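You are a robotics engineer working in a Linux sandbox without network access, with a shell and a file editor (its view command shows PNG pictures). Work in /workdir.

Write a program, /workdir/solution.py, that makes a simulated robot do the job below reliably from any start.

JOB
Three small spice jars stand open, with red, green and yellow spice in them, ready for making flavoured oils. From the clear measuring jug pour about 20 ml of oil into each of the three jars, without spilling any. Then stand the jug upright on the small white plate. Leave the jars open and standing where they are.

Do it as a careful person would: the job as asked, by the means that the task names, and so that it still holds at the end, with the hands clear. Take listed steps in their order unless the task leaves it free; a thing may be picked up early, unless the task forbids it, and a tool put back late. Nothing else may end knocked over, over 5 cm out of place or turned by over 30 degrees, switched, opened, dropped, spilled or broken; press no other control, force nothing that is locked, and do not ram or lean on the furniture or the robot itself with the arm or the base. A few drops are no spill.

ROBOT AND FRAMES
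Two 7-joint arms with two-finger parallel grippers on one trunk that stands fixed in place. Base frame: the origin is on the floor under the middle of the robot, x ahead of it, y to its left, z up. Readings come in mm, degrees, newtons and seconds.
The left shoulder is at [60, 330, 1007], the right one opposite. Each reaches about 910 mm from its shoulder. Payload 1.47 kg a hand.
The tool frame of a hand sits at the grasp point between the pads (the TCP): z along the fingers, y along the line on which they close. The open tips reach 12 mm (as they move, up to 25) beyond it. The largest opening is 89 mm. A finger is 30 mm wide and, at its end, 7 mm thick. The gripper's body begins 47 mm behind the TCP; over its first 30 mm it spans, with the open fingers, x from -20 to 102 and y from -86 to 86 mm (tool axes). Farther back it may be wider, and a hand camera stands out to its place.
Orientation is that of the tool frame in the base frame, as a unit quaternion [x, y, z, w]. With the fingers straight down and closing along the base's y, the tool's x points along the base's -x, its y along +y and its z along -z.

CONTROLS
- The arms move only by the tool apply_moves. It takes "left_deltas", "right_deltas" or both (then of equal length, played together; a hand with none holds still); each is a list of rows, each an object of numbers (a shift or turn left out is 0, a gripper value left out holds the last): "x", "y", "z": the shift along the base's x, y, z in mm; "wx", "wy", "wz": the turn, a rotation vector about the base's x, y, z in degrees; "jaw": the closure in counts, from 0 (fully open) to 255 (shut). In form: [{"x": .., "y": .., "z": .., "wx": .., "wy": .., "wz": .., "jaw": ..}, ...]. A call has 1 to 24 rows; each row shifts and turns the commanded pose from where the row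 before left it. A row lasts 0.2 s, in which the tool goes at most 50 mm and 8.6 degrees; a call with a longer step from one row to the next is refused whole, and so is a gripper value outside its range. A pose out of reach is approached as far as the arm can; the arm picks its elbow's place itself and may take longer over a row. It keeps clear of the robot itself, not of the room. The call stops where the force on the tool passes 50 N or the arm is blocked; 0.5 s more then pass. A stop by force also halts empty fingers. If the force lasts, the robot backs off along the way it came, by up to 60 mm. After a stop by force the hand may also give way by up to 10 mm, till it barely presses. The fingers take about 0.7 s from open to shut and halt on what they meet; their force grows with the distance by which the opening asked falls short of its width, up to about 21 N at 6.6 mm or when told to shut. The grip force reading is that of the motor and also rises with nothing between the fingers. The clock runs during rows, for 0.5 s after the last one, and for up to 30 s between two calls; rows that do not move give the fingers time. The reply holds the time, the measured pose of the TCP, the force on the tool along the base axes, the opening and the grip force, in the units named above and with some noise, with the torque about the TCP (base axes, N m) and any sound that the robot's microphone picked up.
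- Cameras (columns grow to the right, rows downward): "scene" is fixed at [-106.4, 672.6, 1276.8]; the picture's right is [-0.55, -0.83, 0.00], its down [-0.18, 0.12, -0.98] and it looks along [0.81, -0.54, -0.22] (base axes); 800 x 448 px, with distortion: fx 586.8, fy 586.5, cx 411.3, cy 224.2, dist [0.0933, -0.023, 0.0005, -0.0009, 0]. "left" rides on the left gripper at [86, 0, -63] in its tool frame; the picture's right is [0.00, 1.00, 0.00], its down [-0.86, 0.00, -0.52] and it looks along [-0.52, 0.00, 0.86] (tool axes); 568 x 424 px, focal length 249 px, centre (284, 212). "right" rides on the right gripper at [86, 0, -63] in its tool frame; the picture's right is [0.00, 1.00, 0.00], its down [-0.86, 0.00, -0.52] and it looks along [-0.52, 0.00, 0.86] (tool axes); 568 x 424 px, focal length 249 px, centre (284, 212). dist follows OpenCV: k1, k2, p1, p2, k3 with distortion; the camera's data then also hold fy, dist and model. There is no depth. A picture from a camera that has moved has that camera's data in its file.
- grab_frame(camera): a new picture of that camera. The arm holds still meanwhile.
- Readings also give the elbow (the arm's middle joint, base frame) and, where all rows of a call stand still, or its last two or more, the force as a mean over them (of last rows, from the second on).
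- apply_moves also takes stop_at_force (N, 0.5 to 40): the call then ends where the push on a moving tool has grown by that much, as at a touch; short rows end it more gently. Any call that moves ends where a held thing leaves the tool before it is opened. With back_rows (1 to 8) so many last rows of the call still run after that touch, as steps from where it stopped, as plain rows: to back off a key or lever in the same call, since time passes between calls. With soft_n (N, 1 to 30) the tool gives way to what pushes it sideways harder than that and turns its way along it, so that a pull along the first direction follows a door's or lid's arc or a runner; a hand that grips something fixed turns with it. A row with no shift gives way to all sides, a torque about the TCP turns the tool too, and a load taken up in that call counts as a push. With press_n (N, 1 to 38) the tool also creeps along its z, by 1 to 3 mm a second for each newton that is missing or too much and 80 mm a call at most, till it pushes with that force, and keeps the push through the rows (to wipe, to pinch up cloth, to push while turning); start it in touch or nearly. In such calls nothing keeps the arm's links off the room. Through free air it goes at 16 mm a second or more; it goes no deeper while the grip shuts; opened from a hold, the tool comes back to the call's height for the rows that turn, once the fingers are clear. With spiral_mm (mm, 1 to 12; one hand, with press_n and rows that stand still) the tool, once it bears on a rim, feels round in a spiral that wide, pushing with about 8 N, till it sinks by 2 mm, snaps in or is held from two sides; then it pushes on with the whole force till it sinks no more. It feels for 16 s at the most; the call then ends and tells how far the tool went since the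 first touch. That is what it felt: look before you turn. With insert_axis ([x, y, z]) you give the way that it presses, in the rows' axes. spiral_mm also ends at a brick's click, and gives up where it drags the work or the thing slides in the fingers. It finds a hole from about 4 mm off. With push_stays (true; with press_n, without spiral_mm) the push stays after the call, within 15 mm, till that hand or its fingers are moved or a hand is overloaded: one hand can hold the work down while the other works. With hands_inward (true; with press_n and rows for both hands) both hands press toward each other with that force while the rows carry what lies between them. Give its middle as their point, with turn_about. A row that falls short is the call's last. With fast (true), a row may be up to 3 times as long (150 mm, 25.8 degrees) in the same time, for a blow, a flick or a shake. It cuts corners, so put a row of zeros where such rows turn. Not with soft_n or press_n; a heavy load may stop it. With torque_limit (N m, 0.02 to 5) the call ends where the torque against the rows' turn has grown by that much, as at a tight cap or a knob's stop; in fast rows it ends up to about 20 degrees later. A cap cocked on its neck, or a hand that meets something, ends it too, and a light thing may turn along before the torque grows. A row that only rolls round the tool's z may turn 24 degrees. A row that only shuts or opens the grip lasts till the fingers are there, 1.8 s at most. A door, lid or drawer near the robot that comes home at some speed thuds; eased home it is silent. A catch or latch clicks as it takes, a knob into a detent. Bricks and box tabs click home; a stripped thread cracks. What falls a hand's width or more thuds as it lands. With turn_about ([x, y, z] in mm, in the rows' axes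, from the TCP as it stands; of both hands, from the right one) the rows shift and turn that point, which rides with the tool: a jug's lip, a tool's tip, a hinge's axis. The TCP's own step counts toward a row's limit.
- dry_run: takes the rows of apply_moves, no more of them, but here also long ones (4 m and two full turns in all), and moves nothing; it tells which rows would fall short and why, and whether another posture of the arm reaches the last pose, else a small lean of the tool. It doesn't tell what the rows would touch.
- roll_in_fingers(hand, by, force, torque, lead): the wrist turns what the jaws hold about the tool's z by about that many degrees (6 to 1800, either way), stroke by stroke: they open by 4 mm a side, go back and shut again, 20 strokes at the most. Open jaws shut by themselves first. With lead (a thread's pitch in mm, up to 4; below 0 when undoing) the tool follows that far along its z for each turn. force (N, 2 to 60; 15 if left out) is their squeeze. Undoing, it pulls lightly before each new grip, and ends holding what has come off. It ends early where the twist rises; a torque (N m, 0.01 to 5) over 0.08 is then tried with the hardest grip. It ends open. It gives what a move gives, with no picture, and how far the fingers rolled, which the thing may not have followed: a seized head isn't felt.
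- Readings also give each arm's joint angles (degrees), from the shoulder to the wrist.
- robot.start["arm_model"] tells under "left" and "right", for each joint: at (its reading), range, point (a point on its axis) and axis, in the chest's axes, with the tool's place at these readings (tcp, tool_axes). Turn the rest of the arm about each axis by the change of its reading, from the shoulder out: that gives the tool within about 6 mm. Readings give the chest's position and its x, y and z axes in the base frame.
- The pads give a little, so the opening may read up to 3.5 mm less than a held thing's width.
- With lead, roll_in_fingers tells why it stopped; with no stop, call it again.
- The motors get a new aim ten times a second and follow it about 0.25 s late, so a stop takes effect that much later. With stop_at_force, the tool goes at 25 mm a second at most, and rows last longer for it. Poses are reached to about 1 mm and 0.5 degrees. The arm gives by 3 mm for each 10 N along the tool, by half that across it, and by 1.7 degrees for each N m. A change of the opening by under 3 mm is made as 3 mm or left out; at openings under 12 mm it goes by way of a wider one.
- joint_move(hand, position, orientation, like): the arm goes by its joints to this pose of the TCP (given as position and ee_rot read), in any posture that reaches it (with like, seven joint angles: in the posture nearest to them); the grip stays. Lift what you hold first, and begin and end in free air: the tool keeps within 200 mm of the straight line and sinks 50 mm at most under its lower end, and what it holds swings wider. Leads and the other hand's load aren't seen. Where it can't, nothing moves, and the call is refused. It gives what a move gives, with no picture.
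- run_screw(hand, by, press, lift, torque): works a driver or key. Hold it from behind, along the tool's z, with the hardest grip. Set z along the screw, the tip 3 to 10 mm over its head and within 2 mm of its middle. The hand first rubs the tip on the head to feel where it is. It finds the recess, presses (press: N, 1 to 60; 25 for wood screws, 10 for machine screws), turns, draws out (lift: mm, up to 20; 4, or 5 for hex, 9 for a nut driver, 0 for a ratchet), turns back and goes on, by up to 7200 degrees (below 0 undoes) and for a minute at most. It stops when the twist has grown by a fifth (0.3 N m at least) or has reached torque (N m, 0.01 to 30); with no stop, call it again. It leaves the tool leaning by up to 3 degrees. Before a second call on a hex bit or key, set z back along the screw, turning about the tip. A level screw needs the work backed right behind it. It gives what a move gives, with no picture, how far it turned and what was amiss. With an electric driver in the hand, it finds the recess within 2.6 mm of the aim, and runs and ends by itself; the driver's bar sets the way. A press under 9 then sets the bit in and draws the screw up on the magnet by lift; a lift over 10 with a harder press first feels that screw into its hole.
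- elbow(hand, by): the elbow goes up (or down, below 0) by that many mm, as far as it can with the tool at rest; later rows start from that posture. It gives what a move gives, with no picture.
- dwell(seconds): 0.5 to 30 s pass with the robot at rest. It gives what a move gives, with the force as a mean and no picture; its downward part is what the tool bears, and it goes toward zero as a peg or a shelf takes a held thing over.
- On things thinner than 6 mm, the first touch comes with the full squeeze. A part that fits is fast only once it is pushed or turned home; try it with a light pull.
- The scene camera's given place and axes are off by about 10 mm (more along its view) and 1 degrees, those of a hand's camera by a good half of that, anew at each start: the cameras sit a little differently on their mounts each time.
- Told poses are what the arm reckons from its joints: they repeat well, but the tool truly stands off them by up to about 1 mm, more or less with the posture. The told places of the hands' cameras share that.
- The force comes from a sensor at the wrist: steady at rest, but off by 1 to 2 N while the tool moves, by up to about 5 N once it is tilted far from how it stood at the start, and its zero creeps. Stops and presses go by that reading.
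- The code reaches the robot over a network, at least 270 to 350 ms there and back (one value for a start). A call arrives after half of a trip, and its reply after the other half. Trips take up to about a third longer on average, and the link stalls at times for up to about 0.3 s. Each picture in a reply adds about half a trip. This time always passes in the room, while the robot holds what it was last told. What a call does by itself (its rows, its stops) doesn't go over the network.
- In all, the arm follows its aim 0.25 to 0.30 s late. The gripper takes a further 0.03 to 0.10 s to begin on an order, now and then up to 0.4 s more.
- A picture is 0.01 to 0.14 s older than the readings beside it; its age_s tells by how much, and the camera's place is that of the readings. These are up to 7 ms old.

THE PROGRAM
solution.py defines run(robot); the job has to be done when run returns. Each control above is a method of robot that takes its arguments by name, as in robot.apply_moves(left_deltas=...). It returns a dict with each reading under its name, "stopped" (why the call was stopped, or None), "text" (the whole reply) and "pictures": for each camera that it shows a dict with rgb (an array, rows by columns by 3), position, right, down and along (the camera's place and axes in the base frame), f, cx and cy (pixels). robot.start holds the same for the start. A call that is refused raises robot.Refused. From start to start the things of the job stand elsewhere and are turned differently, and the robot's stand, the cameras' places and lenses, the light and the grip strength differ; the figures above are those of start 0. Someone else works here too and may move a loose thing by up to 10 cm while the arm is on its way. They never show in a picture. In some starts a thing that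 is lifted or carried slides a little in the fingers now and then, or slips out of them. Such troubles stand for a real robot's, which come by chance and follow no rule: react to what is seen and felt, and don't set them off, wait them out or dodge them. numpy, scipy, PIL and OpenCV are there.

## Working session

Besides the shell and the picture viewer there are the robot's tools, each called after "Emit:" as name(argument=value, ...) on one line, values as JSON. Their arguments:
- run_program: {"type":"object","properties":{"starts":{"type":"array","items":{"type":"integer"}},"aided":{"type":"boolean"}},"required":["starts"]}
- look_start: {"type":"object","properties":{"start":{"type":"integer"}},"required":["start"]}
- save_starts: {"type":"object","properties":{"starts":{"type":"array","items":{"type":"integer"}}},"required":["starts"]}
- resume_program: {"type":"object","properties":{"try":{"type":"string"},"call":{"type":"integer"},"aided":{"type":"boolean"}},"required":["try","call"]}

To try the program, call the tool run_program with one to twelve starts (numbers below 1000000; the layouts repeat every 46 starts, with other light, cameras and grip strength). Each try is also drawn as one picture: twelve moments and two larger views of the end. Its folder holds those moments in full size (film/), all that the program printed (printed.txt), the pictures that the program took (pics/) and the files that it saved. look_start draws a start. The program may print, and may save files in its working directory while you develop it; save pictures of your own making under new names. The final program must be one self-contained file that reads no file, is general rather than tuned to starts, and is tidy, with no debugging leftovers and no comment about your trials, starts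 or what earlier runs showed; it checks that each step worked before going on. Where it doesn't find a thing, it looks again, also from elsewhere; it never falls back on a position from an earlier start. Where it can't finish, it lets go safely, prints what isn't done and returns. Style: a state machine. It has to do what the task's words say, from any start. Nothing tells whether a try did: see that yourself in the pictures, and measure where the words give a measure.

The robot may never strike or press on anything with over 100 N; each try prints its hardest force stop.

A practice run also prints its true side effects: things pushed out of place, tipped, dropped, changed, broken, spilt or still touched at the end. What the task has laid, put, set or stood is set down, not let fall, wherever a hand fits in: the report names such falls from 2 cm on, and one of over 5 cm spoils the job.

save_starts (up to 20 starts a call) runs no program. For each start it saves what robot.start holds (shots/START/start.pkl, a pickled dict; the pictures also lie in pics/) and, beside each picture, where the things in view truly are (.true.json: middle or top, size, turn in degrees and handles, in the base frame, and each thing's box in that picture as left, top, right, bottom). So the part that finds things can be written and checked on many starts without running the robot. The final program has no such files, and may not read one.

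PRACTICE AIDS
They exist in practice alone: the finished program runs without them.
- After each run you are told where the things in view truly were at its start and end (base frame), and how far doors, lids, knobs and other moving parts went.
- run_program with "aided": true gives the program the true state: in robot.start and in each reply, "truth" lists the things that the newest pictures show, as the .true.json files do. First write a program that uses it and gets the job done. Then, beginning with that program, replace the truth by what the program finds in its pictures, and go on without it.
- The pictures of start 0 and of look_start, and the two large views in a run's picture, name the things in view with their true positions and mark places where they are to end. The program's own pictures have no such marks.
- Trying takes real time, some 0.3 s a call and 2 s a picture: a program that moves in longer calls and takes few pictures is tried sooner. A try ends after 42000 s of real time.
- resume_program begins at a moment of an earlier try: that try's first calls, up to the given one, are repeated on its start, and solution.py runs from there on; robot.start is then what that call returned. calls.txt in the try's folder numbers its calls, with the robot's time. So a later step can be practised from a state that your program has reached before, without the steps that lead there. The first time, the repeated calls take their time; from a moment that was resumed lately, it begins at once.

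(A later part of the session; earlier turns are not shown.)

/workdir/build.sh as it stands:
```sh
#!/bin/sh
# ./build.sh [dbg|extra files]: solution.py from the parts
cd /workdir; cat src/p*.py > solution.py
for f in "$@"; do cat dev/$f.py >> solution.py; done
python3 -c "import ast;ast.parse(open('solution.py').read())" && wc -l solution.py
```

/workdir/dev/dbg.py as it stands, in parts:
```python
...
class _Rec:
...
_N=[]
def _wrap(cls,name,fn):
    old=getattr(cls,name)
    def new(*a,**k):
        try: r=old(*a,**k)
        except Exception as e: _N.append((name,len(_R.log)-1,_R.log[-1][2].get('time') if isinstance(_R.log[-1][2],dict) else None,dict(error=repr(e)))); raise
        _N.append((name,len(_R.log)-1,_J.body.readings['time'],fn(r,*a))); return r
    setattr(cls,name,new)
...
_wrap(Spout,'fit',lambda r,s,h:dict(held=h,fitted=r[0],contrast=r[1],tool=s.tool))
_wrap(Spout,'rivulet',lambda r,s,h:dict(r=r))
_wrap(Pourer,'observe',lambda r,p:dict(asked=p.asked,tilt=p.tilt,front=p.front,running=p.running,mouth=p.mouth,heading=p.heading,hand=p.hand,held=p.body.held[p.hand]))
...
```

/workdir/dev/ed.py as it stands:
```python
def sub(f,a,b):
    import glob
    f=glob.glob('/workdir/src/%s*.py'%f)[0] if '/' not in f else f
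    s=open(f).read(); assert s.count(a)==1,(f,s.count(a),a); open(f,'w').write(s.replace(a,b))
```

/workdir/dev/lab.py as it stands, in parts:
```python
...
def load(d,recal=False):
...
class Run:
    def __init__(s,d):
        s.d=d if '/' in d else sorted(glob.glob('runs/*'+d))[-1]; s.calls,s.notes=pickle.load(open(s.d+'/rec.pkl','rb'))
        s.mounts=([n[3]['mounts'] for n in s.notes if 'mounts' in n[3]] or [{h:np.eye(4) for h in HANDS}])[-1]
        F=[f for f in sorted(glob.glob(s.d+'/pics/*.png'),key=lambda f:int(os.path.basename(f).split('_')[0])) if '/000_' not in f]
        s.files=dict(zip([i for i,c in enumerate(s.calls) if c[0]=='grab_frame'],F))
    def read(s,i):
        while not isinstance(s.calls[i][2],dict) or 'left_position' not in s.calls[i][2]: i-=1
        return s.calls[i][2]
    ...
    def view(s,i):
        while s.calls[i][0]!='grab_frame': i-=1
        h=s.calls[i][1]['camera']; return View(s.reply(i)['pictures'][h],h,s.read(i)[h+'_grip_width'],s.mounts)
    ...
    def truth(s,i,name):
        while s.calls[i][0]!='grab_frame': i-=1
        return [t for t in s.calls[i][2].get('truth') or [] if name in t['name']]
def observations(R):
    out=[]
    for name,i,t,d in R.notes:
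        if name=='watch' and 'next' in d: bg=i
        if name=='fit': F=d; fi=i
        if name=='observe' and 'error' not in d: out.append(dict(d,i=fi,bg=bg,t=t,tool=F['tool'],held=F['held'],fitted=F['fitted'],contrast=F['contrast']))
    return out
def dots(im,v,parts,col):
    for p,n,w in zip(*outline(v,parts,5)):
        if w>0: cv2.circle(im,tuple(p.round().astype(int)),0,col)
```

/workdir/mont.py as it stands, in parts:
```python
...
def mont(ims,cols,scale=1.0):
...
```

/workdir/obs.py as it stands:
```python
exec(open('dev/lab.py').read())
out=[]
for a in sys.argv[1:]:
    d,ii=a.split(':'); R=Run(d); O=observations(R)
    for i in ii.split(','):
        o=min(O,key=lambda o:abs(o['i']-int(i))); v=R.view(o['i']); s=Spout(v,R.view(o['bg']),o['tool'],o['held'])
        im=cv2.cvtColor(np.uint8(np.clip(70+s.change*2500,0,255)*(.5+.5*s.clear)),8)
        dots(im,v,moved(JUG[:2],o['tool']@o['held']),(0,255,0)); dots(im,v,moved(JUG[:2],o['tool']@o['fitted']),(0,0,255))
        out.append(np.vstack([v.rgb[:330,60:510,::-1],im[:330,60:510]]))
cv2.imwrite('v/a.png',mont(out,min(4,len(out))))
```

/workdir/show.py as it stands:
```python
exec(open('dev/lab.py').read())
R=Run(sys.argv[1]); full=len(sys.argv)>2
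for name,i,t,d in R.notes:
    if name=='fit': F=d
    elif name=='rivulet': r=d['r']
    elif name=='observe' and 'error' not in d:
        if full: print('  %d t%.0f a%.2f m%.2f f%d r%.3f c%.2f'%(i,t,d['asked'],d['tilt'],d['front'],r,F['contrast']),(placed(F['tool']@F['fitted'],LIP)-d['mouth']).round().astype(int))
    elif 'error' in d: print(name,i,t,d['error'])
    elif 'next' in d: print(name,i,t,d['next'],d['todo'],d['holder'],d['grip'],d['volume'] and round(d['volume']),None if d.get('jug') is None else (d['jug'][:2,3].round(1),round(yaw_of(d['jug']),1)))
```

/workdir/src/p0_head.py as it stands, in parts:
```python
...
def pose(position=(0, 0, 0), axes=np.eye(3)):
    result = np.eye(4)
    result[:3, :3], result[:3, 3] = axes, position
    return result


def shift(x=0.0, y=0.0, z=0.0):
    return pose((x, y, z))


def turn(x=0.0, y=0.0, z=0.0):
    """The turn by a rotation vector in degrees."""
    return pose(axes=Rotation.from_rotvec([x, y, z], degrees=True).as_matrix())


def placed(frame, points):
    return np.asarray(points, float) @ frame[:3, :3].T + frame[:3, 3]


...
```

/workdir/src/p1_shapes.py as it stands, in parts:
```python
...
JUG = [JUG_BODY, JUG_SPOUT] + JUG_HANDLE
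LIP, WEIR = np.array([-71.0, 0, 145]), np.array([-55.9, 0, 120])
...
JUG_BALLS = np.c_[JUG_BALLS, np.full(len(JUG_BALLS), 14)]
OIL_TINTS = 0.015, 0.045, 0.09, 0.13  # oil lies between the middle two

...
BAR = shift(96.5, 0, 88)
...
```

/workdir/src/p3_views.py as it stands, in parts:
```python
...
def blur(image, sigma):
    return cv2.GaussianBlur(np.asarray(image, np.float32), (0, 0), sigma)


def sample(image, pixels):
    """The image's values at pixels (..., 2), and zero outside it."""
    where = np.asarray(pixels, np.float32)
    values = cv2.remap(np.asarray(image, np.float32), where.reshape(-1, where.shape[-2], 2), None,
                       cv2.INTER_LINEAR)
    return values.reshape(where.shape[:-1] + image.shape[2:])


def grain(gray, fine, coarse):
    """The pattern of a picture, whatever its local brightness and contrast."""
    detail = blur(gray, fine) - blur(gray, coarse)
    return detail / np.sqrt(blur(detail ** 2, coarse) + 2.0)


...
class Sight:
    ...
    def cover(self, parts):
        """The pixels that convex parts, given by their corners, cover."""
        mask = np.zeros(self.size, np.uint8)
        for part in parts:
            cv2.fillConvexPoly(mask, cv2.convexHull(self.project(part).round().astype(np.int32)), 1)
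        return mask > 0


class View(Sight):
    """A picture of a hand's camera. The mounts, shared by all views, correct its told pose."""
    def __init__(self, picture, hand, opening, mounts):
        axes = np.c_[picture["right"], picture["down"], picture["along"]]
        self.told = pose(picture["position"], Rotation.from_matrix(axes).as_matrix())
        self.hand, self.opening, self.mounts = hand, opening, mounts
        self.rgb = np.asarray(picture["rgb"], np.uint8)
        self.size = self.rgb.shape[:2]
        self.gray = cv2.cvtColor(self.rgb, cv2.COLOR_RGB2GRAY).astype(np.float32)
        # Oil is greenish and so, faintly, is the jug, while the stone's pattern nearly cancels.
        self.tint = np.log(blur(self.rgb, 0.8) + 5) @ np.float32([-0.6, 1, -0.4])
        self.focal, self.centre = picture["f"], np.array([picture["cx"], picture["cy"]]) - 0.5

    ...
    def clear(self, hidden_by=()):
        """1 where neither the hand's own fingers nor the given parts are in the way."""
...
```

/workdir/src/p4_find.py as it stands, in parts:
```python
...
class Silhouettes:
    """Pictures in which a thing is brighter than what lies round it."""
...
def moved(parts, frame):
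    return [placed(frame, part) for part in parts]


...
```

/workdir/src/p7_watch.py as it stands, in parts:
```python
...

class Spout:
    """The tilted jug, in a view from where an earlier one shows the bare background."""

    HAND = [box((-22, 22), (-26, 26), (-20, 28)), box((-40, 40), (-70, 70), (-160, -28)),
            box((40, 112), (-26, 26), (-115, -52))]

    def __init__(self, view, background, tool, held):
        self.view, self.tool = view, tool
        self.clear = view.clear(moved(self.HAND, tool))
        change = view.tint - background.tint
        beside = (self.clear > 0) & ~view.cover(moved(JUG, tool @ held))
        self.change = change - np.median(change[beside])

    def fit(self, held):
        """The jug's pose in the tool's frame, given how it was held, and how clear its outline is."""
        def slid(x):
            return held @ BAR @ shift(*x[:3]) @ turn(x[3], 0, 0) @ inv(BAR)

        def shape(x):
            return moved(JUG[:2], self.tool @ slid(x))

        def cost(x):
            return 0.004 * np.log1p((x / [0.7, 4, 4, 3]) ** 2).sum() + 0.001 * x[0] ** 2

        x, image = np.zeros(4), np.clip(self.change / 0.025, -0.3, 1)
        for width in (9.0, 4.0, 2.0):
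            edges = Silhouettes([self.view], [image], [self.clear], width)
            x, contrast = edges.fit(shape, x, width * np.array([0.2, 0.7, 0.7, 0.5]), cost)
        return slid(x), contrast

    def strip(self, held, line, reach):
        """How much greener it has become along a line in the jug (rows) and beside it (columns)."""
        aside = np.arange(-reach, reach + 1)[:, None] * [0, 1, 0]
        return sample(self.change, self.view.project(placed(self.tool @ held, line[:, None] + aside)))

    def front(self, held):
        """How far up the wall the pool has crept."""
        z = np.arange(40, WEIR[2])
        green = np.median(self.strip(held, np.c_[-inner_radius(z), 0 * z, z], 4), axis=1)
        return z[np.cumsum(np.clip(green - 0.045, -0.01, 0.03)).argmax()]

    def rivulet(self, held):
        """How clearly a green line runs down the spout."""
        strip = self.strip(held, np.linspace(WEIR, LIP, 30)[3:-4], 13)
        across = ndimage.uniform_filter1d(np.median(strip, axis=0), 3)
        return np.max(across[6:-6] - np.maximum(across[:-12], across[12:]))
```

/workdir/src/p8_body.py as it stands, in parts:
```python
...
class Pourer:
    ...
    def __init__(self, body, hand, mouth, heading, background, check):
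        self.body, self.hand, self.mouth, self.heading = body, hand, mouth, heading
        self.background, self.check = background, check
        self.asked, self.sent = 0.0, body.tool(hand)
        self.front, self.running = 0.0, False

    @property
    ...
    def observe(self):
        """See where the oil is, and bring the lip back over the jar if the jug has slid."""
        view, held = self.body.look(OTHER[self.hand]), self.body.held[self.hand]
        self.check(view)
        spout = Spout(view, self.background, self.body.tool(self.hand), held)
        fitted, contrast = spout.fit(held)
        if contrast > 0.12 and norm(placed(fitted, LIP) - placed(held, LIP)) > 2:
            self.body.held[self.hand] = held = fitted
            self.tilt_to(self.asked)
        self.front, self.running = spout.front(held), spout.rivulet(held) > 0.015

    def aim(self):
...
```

View /workdir/v/a.png

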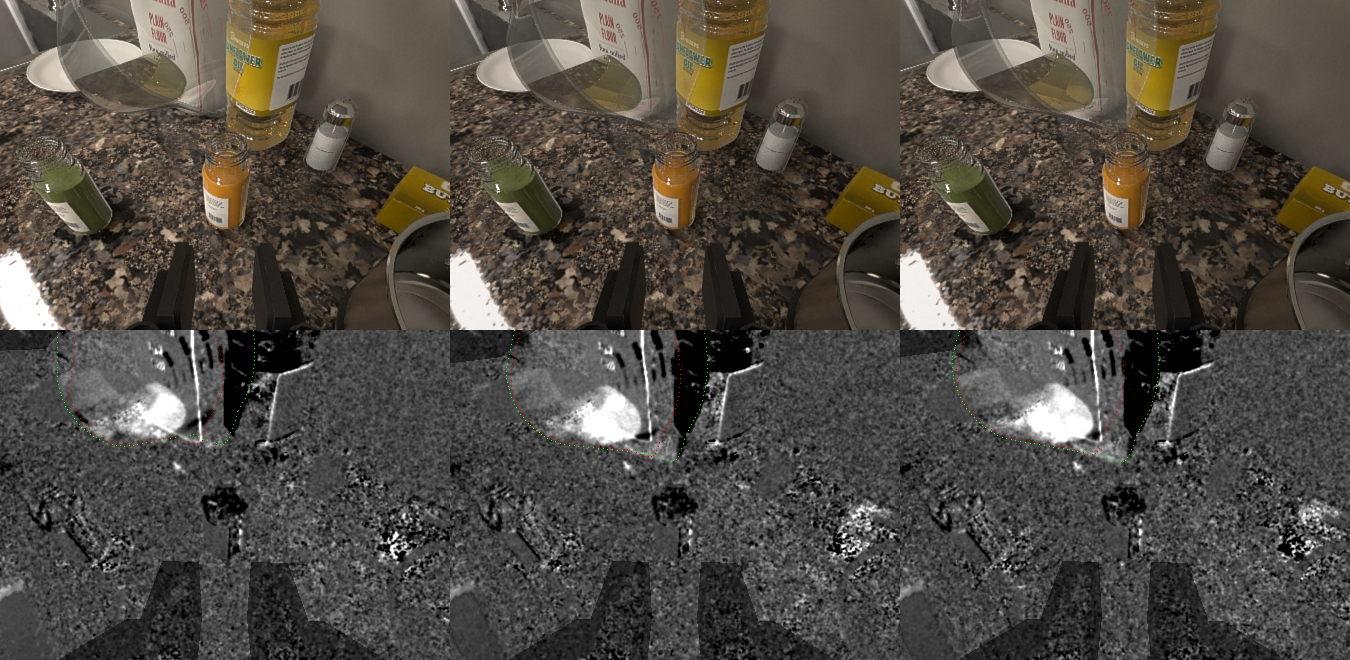

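```bash
cd /workdir; cat > t19.py <<'EOF'
exec(open('dev/lab.py').read())
R=Run('020_start7'); O=observations(R); o=O[6]; cases=[(R.view(o['i']),R.view(o['bg']),o['tool'],o['held'])]
L=pickle.load(open('runs/007_start7/log.pkl','rb')); c=np.load('c7.npy'); M={'right':pose(c[:3],Rotation.from_rotvec(c[3:6]).as_matrix())}
V={l['tag']:(View(l['pic'],'right',88.8,M),l) for l in L}; held=inv(turn(z=90)@turn(y=-120)@shift(z=-13))@turn(y=-1.9)@inv(BAR)@shift(0,-3,1.3)
for tag in('t55','t66'):
    v,l=V[tag]; cases.append((v,V['lift2'][0],pose(l['read']['left_position'],Rotation.from_quat(l['read']['left_ee_rot']).as_matrix()),held))
out=[]
for v,b,tool,held in cases:
    A,B=blur(v.rgb,1.2),blur(b.rgb,1.2); ins=v.cover(moved(JUG[:2],tool@held)); cl=v.clear(moved(Spout.HAND,tool))>0
    g=np.median((A+3)[cl&~ins]/(B+3)[cl&~ins],0); print(g,np.median(B[cl],0)); D=A/g-B
    sc=np.zeros((330,568,3),np.uint8)
    for c in range(3):
        H=np.histogram2d(165-D[...,c][ins&cl]*2.5,B[...,c][ins&cl]*2.2,bins=[np.arange(0,331,2),np.arange(0,569,2)])[0]; sc[...,2-c]=np.kron(np.clip(H*40,0,255),np.ones((2,2)))
    sc[165]=90; sc[:,::110]=90; sc[165-50]=50; sc[215]=50
    out.append(np.vstack([np.uint8(np.clip(128+4*D,0,255))[:300,:,::-1],sc]))
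cv2.imwrite('v/a.png',mont(out,3))
EOF
python3 t19.py
```

```text
[0.9038379 0.9028064 0.9023432] [92.160194 80.12572  64.2274  ]
[1.0704753 1.0710391 1.0743822] [91.616425 81.42889  63.939804]
[1.0137509 1.0137852 1.015293 ] [92.17897  80.05484  62.722626]
```

View /workdir/v/a.png

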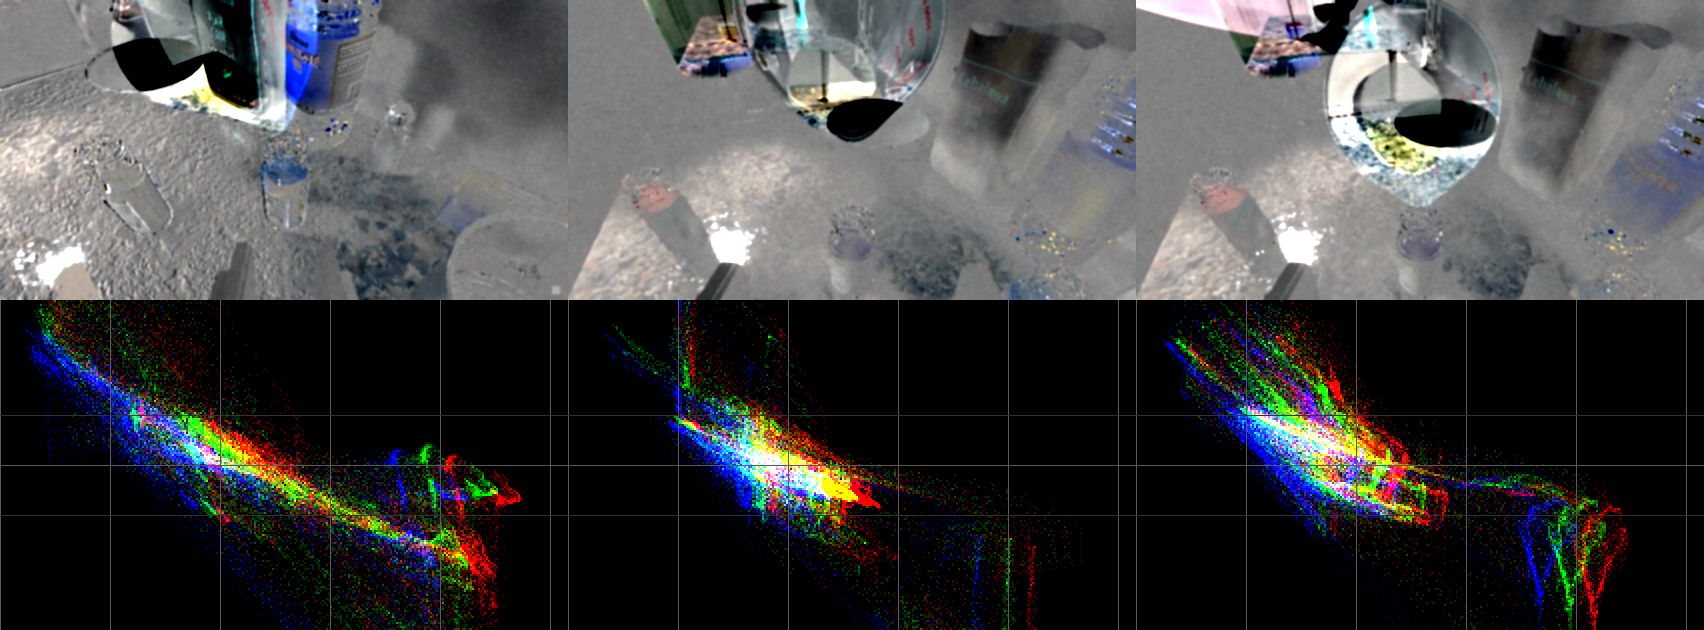

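```bash
cd /workdir && cat > t19.py <<'EOF'
exec(open('dev/lab.py').read())
R=Run('020_start7'); O=observations(R); o=O[6]; cases=[(R.view(o['i']),R.view(o['bg']),o['tool'],o['held'])]
L=pickle.load(open('runs/007_start7/log.pkl','rb')); c=np.load('c7.npy'); M={'right':pose(c[:3],Rotation.from_rotvec(c[3:6]).as_matrix())}
V={l['tag']:(View(l['pic'],'right',88.8,M),l) for l in L}; held=inv(turn(z=90)@turn(y=-120)@shift(z=-13))@turn(y=-1.9)@inv(BAR)@shift(0,-3,1.3)
for tag in('t55','t70.4'):
    v,l=V[tag]; cases.append((v,V['lift2'][0],pose(l['read']['left_position'],Rotation.from_quat(l['read']['left_ee_rot']).as_matrix()),held))
out=[]
for v,b,tool,held in cases:
    A,B=blur(v.rgb,1.)+5,blur(b.rgb,1.)+5; ins=v.cover(moved(JUG[:2],tool@held)); cl=v.clear(moved(Spout.HAND,tool))>0
    (dx,dy),_=cv2.phaseCorrelate(grain(b.gray,1,3)*(cl&~ins),grain(v.gray,1,3)*(cl&~ins))
    W=cv2.findTransformECC(grain(v.gray,1,3),grain(b.gray,1,3),np.eye(2,3,dtype=np.float32),cv2.MOTION_AFFINE,(3,10,1e-4),np.uint8(cl&~ins),1)[1]; print(dx,dy,W.round(4).ravel())
    B=cv2.warpAffine(B,W,v.size[::-1],flags=cv2.INTER_LINEAR+cv2.WARP_INVERSE_MAP,borderMode=cv2.BORDER_REPLICATE)
    B=B*np.median(A[cl&~ins]/B[cl&~ins],0)
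    for gam in (1,2.2):
      for al in (.15,.2,.25,.3,.4,.5):
        C=np.median((A**gam-(1-al)*B**gam)[ins&cl],0); H=((1-al)*B**gam+C)**(1/gam); print(gam,al,((C/al)**(1/gam)).round(),np.median(np.abs(A-H)[ins&cl]).round(2),end='|')
    print(); al=.25; gam=2.2; C=np.median((A**gam-(1-al)*B**gam)[ins&cl],0); H=((1-al)*B**gam+C)**(1/gam)
    d=H-B; hz=blur(((A-B)*d).sum(2),1)/(blur((d*d).sum(2),1)+20)
    r=np.log(A/H); r-=r.mean(2,keepdims=True)
    out.append(np.vstack([cv2.cvtColor(np.uint8(np.clip(50+200*hz,0,255)),8)[:260],np.uint8(np.clip(128+600*r,0,255))[:260,:,::-1],cv2.cvtColor(np.uint8(np.clip(70+2500*(r@[-.6,1,-.4]),0,255)),8)[:260]]))
cv2.imwrite('v/a.png',mont(out,3))
EOF
python3 t19.py
```

```text
0.3939891374260469 0.10585766810635278 [ 1.0013e+00 -8.0000e-04 -5.0170e-01 -0.0000e+00  1.0014e+00 -3.2750e-01]
1 0.15 [ 81.  89. 100.] 13.23|1 0.2 [91. 94. 98.] 11.92|1 0.25 [97. 98. 96.] 10.87|1 0.3 [102. 100.  94.] 9.64|1 0.4 [108. 104.  95.] 8.02|1 0.5 [112. 106.  95.] 8.13|2.2 0.15 [56. 81. 92.] 14.13|2.2 0.2 [83. 90. 94.] 12.49|2.2 0.25 [91. 94. 92.] 11.14|2.2 0.3 [96. 96. 91.] 10.22|2.2 0.4 [102.  99.  89.] 7.92|2.2 0.5 [108. 102.  89.] 7.27|
0.01414114642000186 0.0011604402757257049 [ 1.00e+00  0.00e+00 -2.13e-02  1.00e-04  1.00e+00 -4.50e-03]
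1 0.15 [92. 95. 86.] 6.62|1 0.2 [100. 100.  91.] 6.02|1 0.25 [105. 103.  94.] 5.58|1 0.3 [108. 105.  95.] 5.13|1 0.4 [112. 109.  98.] 4.92|1 0.5 [114. 110.  99.] 5.76|2.2 0.15 [85. 91. 83.] 7.02|2.2 0.2 [96. 97. 88.] 6.35|2.2 0.25 [102. 101.  91.] 5.68|2.2 0.3 [105. 103.  93.] 5.21|2.2 0.4 [110. 106.  96.] 4.99|2.2 0.5 [113. 109.  98.] 5.76|
-0.009579284258393272 0.011055166770944425 [ 1.0e+00 -0.0e+00  6.0e-04  0.0e+00  1.0e+00 -5.4e-03]
1 0.15 [135. 141. 125.] 8.7|1 0.2 [131. 133. 119.] 7.58|1 0.25 [128. 128. 115.] 7.02|1 0.3 [125. 124. 111.] 6.9|1 0.4 [119. 116. 104.] 7.28|1 0.5 [116. 112. 100.] 8.01|2.2 0.15 [131. 133. 118.] 7.69|2.2 0.2 [126. 126. 112.] 7.06|2.2 0.25 [124. 121. 108.] 6.72|2.2 0.3 [119. 115. 104.] 6.61|2.2 0.4 [116. 112.  99.] 6.99|2.2 0.5 [114. 109.  97.] 8.13|
```

View /workdir/v/a.png

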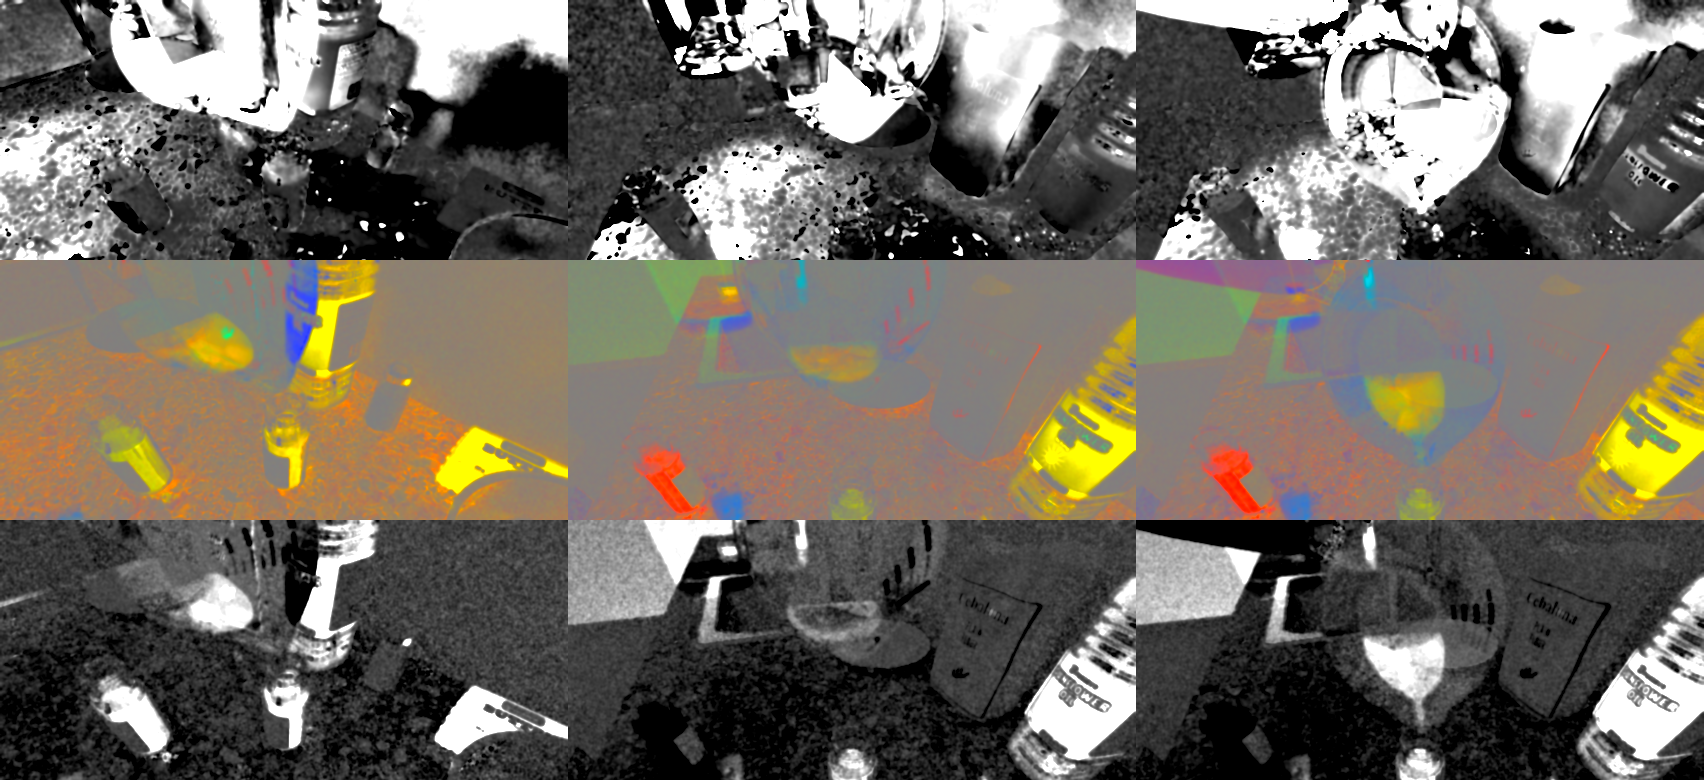

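```bash
cd /workdir && python3 - <<'EOF'
exec(open('dev/ed.py').read())
s=open('src/p7_watch.py').read()
a=s.index('    def __init__'); b=s.index('    def strip')
s=s[:a]+'''    def __init__(self, view, background, tool, held):
        self.view, self.tool = view, tool
        clear = view.clear(moved(self.HAND, tool)) > 0
        jug = view.cover(moved(JUG, tool @ held))
        now, before = blur(view.rgb, 0.8) + 5, blur(aligned(background, view, clear & ~jug), 0.8) + 5
        before *= np.median((now / before)[clear & ~jug], axis=0)
        veiled = 0.6 * before + np.median((now - 0.6 * before)[clear & jug], axis=0).clip(10)
        change, expected = np.log(now / before), np.log(veiled / before)
        power = self.likeness(expected, expected)
        self.haze = np.clip(self.likeness(change, expected) / (power + 1e-4), -1, 1.3)
        self.sure = clear * (power / (power + 4e-4))
        self.green = (change - 0.7 * expected) @ TINT

    @staticmethod
    def likeness(a, b):
        """The local product of two changes, in which shadows count for little."""
        return blur((a * b).mean(2), 1.3) - 0.93 * blur(a.mean(2), 1.3) * blur(b.mean(2), 1.3)

    def fit(self, held):
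        """The jug's pose in the tool's frame, given how it was held, and how clear its outline is."""
        def slid(x):
            return held @ BAR @ shift(*x[:3]) @ turn(x[3], 0, 0) @ inv(BAR)

        def shape(x):
            return moved(JUG[:2], self.tool @ slid(x))

        def cost(x):
            return 0.004 * np.log1p((x / [0.7, 4, 4, 3]) ** 2).sum() + ((x / [30, 130, 130, 90]) ** 2).sum()

        x = np.zeros(4)
        for width in (9.0, 4.0, 2.0):
            edges = Silhouettes([self.view], [self.haze], [self.sure], width)
            x, contrast = edges.fit(shape, x, width * np.array([0.2, 0.7, 0.7, 0.5]), cost)
        return slid(x), contrast

'''+s[b:]
s=s.replace('sample(self.change,','sample(self.green,').replace('class Spout:','''def aligned(old, new, where):
    """The old view's picture, laid over the new one where the arm has given a little."""
    hull = np.float32(where)
    move = cv2.phaseCorrelate(grain(old.gray, 1, 3) * hull, grain(new.gray, 1, 3) * hull)[0]
    return cv2.warpAffine(old.rgb, np.c_[np.eye(2), move], new.size[::-1], borderMode=cv2.BORDER_REPLICATE)


class Spout:''')
s=s.replace('''    hull = np.float32(where)
    move = cv2.phaseCorrelate(grain(old.gray, 1, 3) * hull, grain(new.gray, 1, 3) * hull)[0]
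''','''    before, now = grain(old.gray, 1.5, 4), grain(new.gray, 1.5, 4)
    slopes = np.dstack(np.gradient((before + now) / 2)[::-1])
    move = np.linalg.lstsq(slopes[where], (before - now)[where], rcond=None)[0]
''')
open('src/p7_watch.py','w').write(s)
sub('p3','''        # Oil is greenish and so, faintly, is the jug, while the stone's pattern nearly cancels.
        self.tint = np.log(blur(self.rgb, 0.8) + 5) @ np.float32([-0.6, 1, -0.4])''','''        self.tint = np.log(blur(self.rgb, 0.8) + 5) @ TINT''')
sub('p1','OIL_TINTS =','''
# Weights for the logarithms of red, green and blue. Oil is greenish and so, faintly, is the jug,
# while the stone's pattern nearly cancels.
TINT = np.float32([-0.6, 1, -0.4])
OIL_TINTS =''')
EOF
cat > t19.py <<'EOF'
exec(open('dev/lab.py').read())
R=Run('020_start7'); O=observations(R); cases=[(R.view(o['i']),R.view(o['bg']),o['tool'],o['held'],R.truth(o['i'],'jug')) for o in (O[0],O[3],O[6])]
L=pickle.load(open('runs/007_start7/log.pkl','rb')); c=np.load('c7.npy'); M={'right':pose(c[:3],Rotation.from_rotvec(c[3:6]).as_matrix())}
V={l['tag']:(View(l['pic'],'right',88.8,M),l) for l in L}; held=inv(turn(z=90)@turn(y=-120)@shift(z=-13))@turn(y=-1.9)@inv(BAR)
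for tag in('t55','t62','t70.4'):
    v,l=V[tag]; cases.append((v,V['lift2'][0],pose(l['read']['left_position'],Rotation.from_quat(l['read']['left_ee_rot']).as_matrix()),held,[t for t in l['truth'] if 'jug' in t['name']]))
out=[]
for v,b,tool,held,T in cases:
    t0=time.time(); s=Spout(v,b,tool,held); h,c=s.fit(held); dt=time.time()-t0; h2,c2=s.fit(held@shift(0,8,12))
    print(round(c,2),placed(inv(held)@h,LIP).round(1)-LIP,(placed(tool@h2,LIP)-placed(tool@h,LIP)).round(1),T and (placed(tool@h,[16,0,72.5])-T[0]['centre']).round(1),s.front(h),round(s.rivulet(h),3),round(dt,2))
    im=cv2.cvtColor(np.uint8(np.clip(50+200*s.haze,0,255)),8); im[...,1:]=im[...,1:]*s.sure[...,None]**4; dots(im,v,moved(JUG[:2],tool@h),(0,0,255))
    out.append(np.vstack([im[:230,100:420],cv2.cvtColor(np.uint8(np.clip(70+2500*s.green,0,255)),8)[:230,100:420]]))
cv2.imwrite('v/a.png',mont(out,6))
EOF
python3 t19.py
```

```text
0.18 [-0.5  2.5  1.2] [-3.4 -3.   2.2] [-0.7 -1.2  1.6] 40.0 0.005 0.12
0.22 [0.2 0.2 0.2] [-2.7 -1.8  1.2] [ 1.3 -0.3  0.8] 64.0 0.002 0.11
0.21 [0.2 0.8 0.2] [-1.5 -1.   0.5] [ 0.8 -0.9  0.4] 80.0 0.01 0.11
0.05 [-0.4 -5.1 -0.6] [-2.3 -9.6  6.7] [ 2.3  0.1 -0.5] 40.0 0.003 0.11
0.13 [-0.3 -3.4  2. ] [-0.  -4.   2.5] [-0.9 -1.9  0.5] 70.0 0.001 0.11
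0.18 [ 0.  -3.8  1.8] [ 0.  -0.8  0.4] [-0.1 -2.1  1. ] 119.0 0.041 0.1
```

View /workdir/v/a.png

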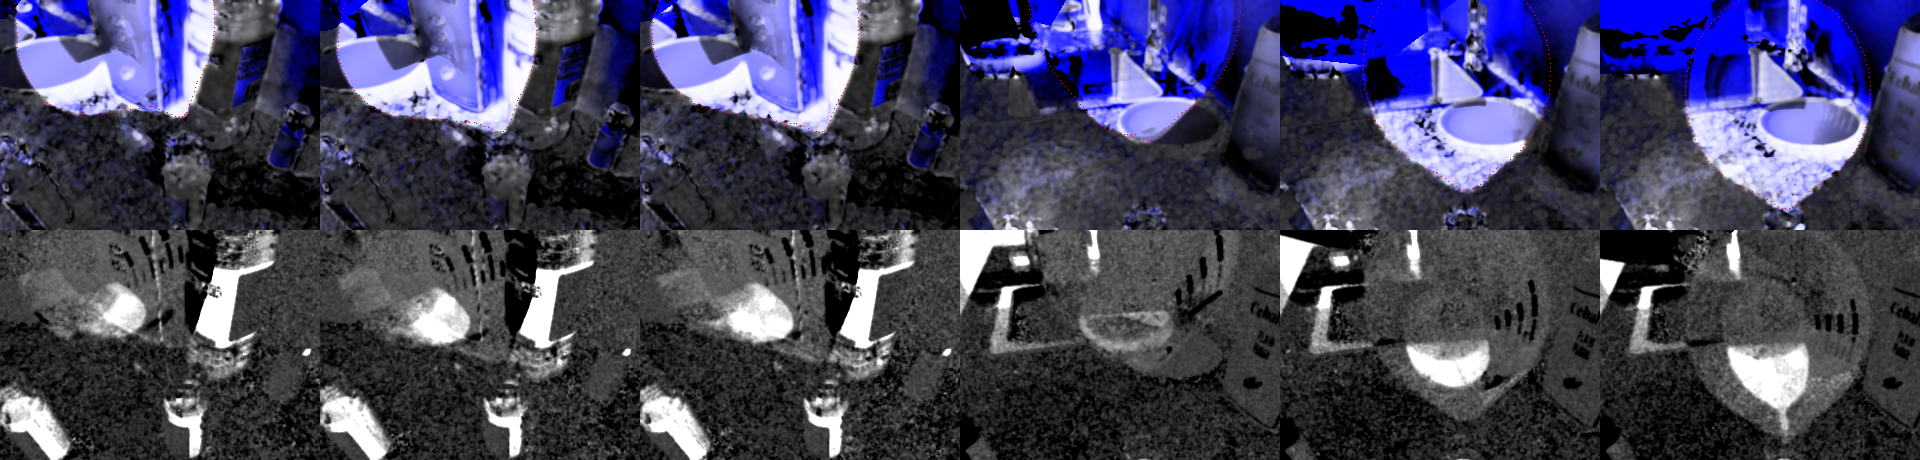

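```bash
cd /workdir && python3 - <<'EOF'
exec(open('dev/ed.py').read())
s=open('src/p7_watch.py').read()
s=s[:s.index('    def rivulet')]+'''    def groove(self, held):
        """How green the spout is along its middle, and along lines to either side."""
        return np.median(self.strip(held, np.linspace(WEIR, LIP, 30)[3:-4], 13), axis=0)


def ridge(profile):
    """How far a band as narrow as running oil stands out near the middle of a profile."""
    profile = ndimage.uniform_filter1d(profile, 3)
    return np.max(profile[6:-6] - np.maximum(profile[:-12], profile[12:]))

'''
s=s.replace('green - 0.045','green - 0.035')
open('src/p7_watch.py','w').write(s)
sub('p8','''        self.front, self.running = 0.0, False
''','''        self.front, self.running, self.dry_grooves = 0.0, False, []
''')
sub('p8','''        self.front, self.running = spout.front(held), spout.rivulet(held) > 0.015
''','''        self.front, groove = spout.front(held), spout.groove(held)
        self.running = ridge(groove - np.median(self.dry_grooves[-5:] or [groove], axis=0)) > 0.015
        if not self.running:
            self.dry_grooves.append(groove)
''')
sub('p8','contrast > 0.12 and','contrast > 0.09 and')
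sub('dev/dbg.py',"_wrap(Spout,'rivulet',lambda r,s,h:dict(r=r))","""_ridge=ridge
def ridge(p):
    r=_ridge(p); _N.append(('rivulet',0,0,dict(r=r))); return r""")
EOF
./build.sh dbg
```

```text
1597 solution.py
```

Emit:
run_program(starts=[7,1,11,13], aided=true)

```text
start 7: the program ran to its end; ended at 808 s after 409 calls; force stops 0; side effects: measuring jug is still touched; picture: runs/021_start7/film.png
truly, at the start (base frame, mm): measuring jug middle [559.0, 371.0, 982.0], turned 115.0 degrees; spice jar middle [490.0, 171.0, 960.0], turned 155.0 degrees; spice jar middle [664.0, 57.0, 960.0], turned -154.0 degrees; spice jar middle [773.0, -42.0, 960.0], turned -170.0 degrees; side plate middle [821.0, 362.0, 920.0], turned -174.0 degrees
truly, at the end (base frame, mm): measuring jug middle [817.0, 377.0, 1140.0], turned 105.0 degrees; spice jar middle [664.0, 57.0, 960.0], turned -154.0 degrees; spice jar middle [773.0, -42.0, 960.0], turned -170.0 degrees; side plate middle [821.0, 362.0, 920.0], turned -174.0 degrees; tap spout middle [850.0, 749.0, 1182.0], turned to 0.0 degrees (shut 0.0, open 60.0); tap lever middle [928.0, 690.0, 982.0], turned to 0.0 degrees (shut 0.0, open 40.0); bag of flour middle [900.0, 172.0, 1004.0], turned -84.0 degrees; lid middle [470.0, -410.0, 919.0], turned -90.0 degrees; lid middle [470.0, -350.0, 919.0], turned -90.0 degrees; lid middle [530.0, -380.0, 919.0], turned -90.0 degrees; lid middle [910.0, 32.0, 1177.0], turned -100.0 degrees
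truly, parts that move: clean steel grinder jar hub turns from 0 (shut) to 360 (open) degrees: 0 at the start, 0 to 0 on the way, 0 at the end; tap lever turns from 0 (shut) to 40 (open) degrees: 0 at the start, 0 to 0 on the way, 0 at the end; tap spout turns from 0 (shut) to 60 (open) degrees: 0 at the start, 0 to 0 on the way, 0 at the end
poured about 23 ml into the yellow jar
poured about 19 ml into the green jar
poured about 22 ml into the red jar
PLACE: the plate is not where it was
PLACE: the plate is not where it was
PLACE: the plate is not where it was
PLACE: the plate is not where it was
PLACE: the plate is not where it was
PLACE: the plate is not where it was
PLACE: the plate is not where it was
PLACE: the plate is not where it was
PLACE: the plate is not where it was
PLACE: the plate is not where it was
PLACE: the plate is not where it was
PLACE: the plate is not where it was
PLACE: the plate is not where it was
not done: the jug on the plate
calls 410 t 808.0 cpu 60 left ml 88

start 1: the program ran to its end; ended at 927 s after 518 calls; force stops 0; side effects: none; picture: runs/021_start1/film.png
truly, at the start (base frame, mm): measuring jug middle [433.0, 241.0, 982.0], turned -35.0 degrees; spice jar middle [596.0, -99.0, 960.0], turned -119.0 degrees; spice jar middle [378.0, 61.0, 960.0], turned 137.0 degrees; spice jar middle [670.0, -216.0, 960.0], turned 143.0 degrees; side plate middle [850.0, 288.0, 920.0], turned -164.0 degrees; lid middle [420.0, -400.0, 919.0], turned -90.0 degrees; lid middle [420.0, -460.0, 919.0], turned -90.0 degrees; lid middle [480.0, -430.0, 919.0], turned -90.0 degrees
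truly, at the end (base frame, mm): measuring jug middle [424.0, 321.0, 982.0], turned -179.0 degrees; spice jar middle [596.0, -99.0, 960.0], turned -119.0 degrees; spice jar middle [378.0, 61.0, 960.0], turned 137.0 degrees; spice jar middle [670.0, -216.0, 960.0], turned 143.0 degrees; side plate middle [850.0, 288.0, 920.0], turned -164.0 degrees; lid middle [420.0, -460.0, 919.0], turned -90.0 degrees; lid middle [420.0, -400.0, 919.0], turned -90.0 degrees; lid middle [480.0, -430.0, 919.0], turned -90.0 degrees
truly, parts that move: clean steel grinder jar hub turns from 0 (shut) to 360 (open) degrees: 0 at the start, 0 to 0 on the way, 0 at the end; top back counter drawer slides from 0 (shut) to 475 (open) mm: 0 at the start, 0 to 0 on the way, 0 at the end; second back counter drawer slides from 0 (shut) to 475 (open) mm: 0 at the start, 0 to 0 on the way, 0 at the end; tap lever turns from 0 (shut) to 40 (open) degrees: 0 at the start, 0 to 0 on the way, 0 at the end; tap spout turns from 0 (shut) to 60 (open) degrees: 0 at the start, 0 to 0 on the way, 0 at the end
poured about 21 ml into the yellow jar
poured about 21 ml into the red jar
poured about 24 ml into the green jar
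PLACE: the plate is not where it was
PLACE: the plate is not where it was
PLACE: the plate is not where it was
PLACE: the plate is not where it was
PLACE: the plate is not where it was
PLACE: the plate is not where it was
PLACE: the plate is not where it was
PLACE: the plate is not where it was
PLACE: the plate is not where it was
PLACE: the plate is not where it was
PLACE: the plate is not where it was
PLACE: the plate is not where it was
PLACE: the plate is not where it was
not done: the jug on the plate
calls 519 t 926.5 cpu 59 left ml 82

start 11: the program ran to its end; ended at 552 s after 316 calls; force stops 0; side effects: none; picture: runs/021_start11/film.png
truly, at the start (base frame, mm): measuring jug middle [525.0, 346.0, 982.0], turned -141.0 degrees; spice jar middle [470.0, 196.0, 960.0], turned 47.0 degrees; spice jar middle [449.0, 120.0, 960.0], turned -126.0 degrees; spice jar middle [690.0, -122.0, 960.0], turned -97.0 degrees; side plate middle [795.0, 335.0, 920.0], turned 96.0 degrees
truly, at the end (base frame, mm): measuring jug middle [604.0, 262.0, 982.0], turned -178.0 degrees; spice jar middle [470.0, 196.0, 960.0], turned 47.0 degrees; spice jar middle [449.0, 120.0, 960.0], turned -126.0 degrees; spice jar middle [690.0, -122.0, 960.0], turned -97.0 degrees; side plate middle [795.0, 335.0, 920.0], turned 96.0 degrees; lid middle [470.0, -410.0, 919.0], turned -90.0 degrees
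truly, parts that move: clean steel grinder jar hub turns from 0 (shut) to 360 (open) degrees: 0 at the start, 0 to 0 on the way, 0 at the end; top back counter drawer slides from 0 (shut) to 475 (open) mm: 0 at the start, 0 to 0 on the way, 0 at the end
WATCH: the red jar is not where it was
WATCH: the red jar is not where it was
WATCH: the red jar is not where it was
WATCH: the red jar is not where it was
WATCH: the red jar is not where it was
WATCH: the red jar is not where it was
WATCH: the red jar is not where it was
WATCH: the red jar is not where it was
WATCH: the red jar is not where it was
WATCH: the red jar is not where it was
poured about 21 ml into the green jar
WATCH: the red jar is not where it was
POUR: the red jar is not where it was
POUR: the red jar is not where it was
not done: oil for the red jar, oil for the yellow jar, the jug on the plate
calls 317 t 551.8 cpu 47 left ml 111

start 13: the program ran to its end; ended at 746 s after 428 calls; force stops 0; side effects: measuring jug was dropped, not set down; picture: runs/021_start13/film.png
truly, at the start (base frame, mm): measuring jug middle [635.0, 77.0, 982.0], turned 115.0 degrees; spice jar middle [687.0, -68.0, 960.0], turned 22.0 degrees; spice jar middle [791.0, -49.0, 960.0], turned -157.0 degrees; spice jar middle [512.0, -213.0, 960.0], turned -170.0 degrees; side plate middle [874.0, 322.0, 920.0], turned -152.0 degrees; lid middle [520.0, -400.0, 919.0], turned -90.0 degrees
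truly, at the end (base frame, mm): measuring jug middle [805.0, 312.0, 1001.0], turned 144.0 degrees; spice jar middle [687.0, -68.0, 960.0], turned 22.0 degrees; spice jar middle [791.0, -49.0, 960.0], turned -157.0 degrees; spice jar middle [512.0, -213.0, 960.0], turned -170.0 degrees; side plate middle [875.0, 320.0, 920.0], turned -152.0 degrees; lid middle [520.0, -460.0, 919.0], turned -90.0 degrees; lid middle [520.0, -400.0, 919.0], turned -90.0 degrees; lid middle [580.0, -430.0, 919.0], turned -90.0 degrees
truly, parts that move: clean steel grinder jar hub turns from 0 (shut) to 360 (open) degrees: 0 at the start, 0 to 0 on the way, 0 at the end; top back counter drawer slides from 0 (shut) to 475 (open) mm: 0 at the start, 0 to 0 on the way, 0 at the end; tap lever turns from 0 (shut) to 40 (open) degrees: 0 at the start, 0 to 0 on the way, 0 at the end; tap spout turns from 0 (shut) to 60 (open) degrees: 0 at the start, 0 to 0 on the way, 0 at the end
poured about 20 ml into the green jar
poured about 21 ml into the red jar
poured about 20 ml into the yellow jar
PLACE: the plate is not where it was
PLACE: the plate is not where it was
PLACE: the plate is not where it was
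PLACE: the plate is not where it was
PLACE: the plate is not where it was
PLACE: the plate is not where it was
PLACE: the plate is not where it was
PLACE: the plate is not where it was
PLACE: the plate is not where it was
PLACE: the plate is not where it was
PLACE: the plate is not where it was
RECOVER: the left hand did not get where it was sent (stopped in row 7 (left hand): the held thing left the tool; the commanded pose is now the measured one)
FIND_JUG: the jug's handle was not found
not done: the jug on the plate
calls 429 t 745.8 cpu 55 left ml 111
```

```bash
cd /workdir; python3 show.py 021_start13 | tail -8; cat > t20.py <<'EOF'
exec(open('dev/lab.py').read())
R=Run('021_start13')
k=[i for i,c in enumerate(R.calls) if isinstance(c[2],dict) and c[2].get('stopped')]; print(k)
for i in range(k[-1]-4,k[-1]+3):
    n,a,o=R.calls[i]; print(i,n,len(a.get('left_deltas',[])),a.get('left_deltas') and np.round(list(a['left_deltas'][0].values()),1),[o.get(x) for x in('time','left_position','left_force','left_torque','left_grip_width','left_finger_force')])
last=None
for i,c in enumerate(R.calls):
    if c[0]=='grab_frame' and R.truth(i,'jug') and R.read(i)['left_grip_width']<20:
        t=R.truth(i,'jug')[0]; p=placed(inv(R.tool(i,'left')),t['centre'])
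        if last is None or norm(p-last)>2.5: print(i,R.read(i)['time'],p.round(),t['tilt'] if 'tilt' in t else '',R.read(i)['left_grip_width'],R.read(i)['left_finger_force']); last=p
EOF
python3 t20.py
```

```text
recover 400 696.4 CHOOSE [] left 0 111 None
choose 400 696.4 PLACE [] left 0 111 None
check_plate 403 None Trouble('the plate is not where it was')
place 403 None Trouble('the plate is not where it was')
recover 405 709.8 Trouble('the left hand did not get where it was sent (stopped in row 7 (left hand): the held thing left the tool; the commanded pose is now the measured one)')
recover 417 728.7 FIND_JUG [] None 0 111 (array([706.6, 256.1]), np.float64(113.3))
find_jug 425 None Trouble("the jug's handle was not found")
give_up 428 745.8 DONE [] None 0 111 (array([854., 272.]), np.float64(-0.0))
[405]
401 apply_moves 0 None [701.9, [507.6, 297.0, 1176.3], [-1.1, -0.4, -1.8], [0.26, 0.09, 0.06], 10.0, 28.7]
402 apply_moves 14 [20.6  6.  -0.8  0.   0.   3.2] [705.8, [795.2, 380.8, 1165.9], [-0.8, -0.7, -0.8], [0.01, 0.28, -0.01], 9.6, 28.1]
403 grab_frame 0 None [None, None, None, None, None, None]
404 apply_moves 0 None [707.4, [795.3, 380.9, 1165.2], [-0.5, -0.3, -1.5], [0.06, 0.28, -0.02], 9.6, 28.0]
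405 apply_moves 14 [-20.6  -6.    0.8  -0.   -0.   -3.2] [709.8, [655.6, 339.5, 1171.0], [-0.7, -0.5, 1.3], [-0.03, 0.14, 0.02], 0.0, 22.8]
406 apply_moves 1 [175] [711.3, [656.0, 339.9, 1171.1], [-0.5, 0.0, 1.0], [-0.05, 0.11, -0.02], 28.0, 0.1]
407 apply_moves 1 [175] [712.3, [656.0, 339.9, 1171.1], [-0.6, -0.1, 1.0], [-0.04, 0.1, -0.02], 28.0, 0.2]
49 107.8 [-17.  79.  23.] 1 10.0 27.7
321 480.6 [-27.  79.  26.] 6 10.0 27.8
352 566.0 [-28.  80.  28.] 11 10.0 28.3
384 654.2 [-30.  80.  28.] 22 10.0 27.6
396 686.2 [-29.  79.  31.] 23 10.0 28.3
403 705.8 [-32.  78.  36.] 24 9.6 28.1
```

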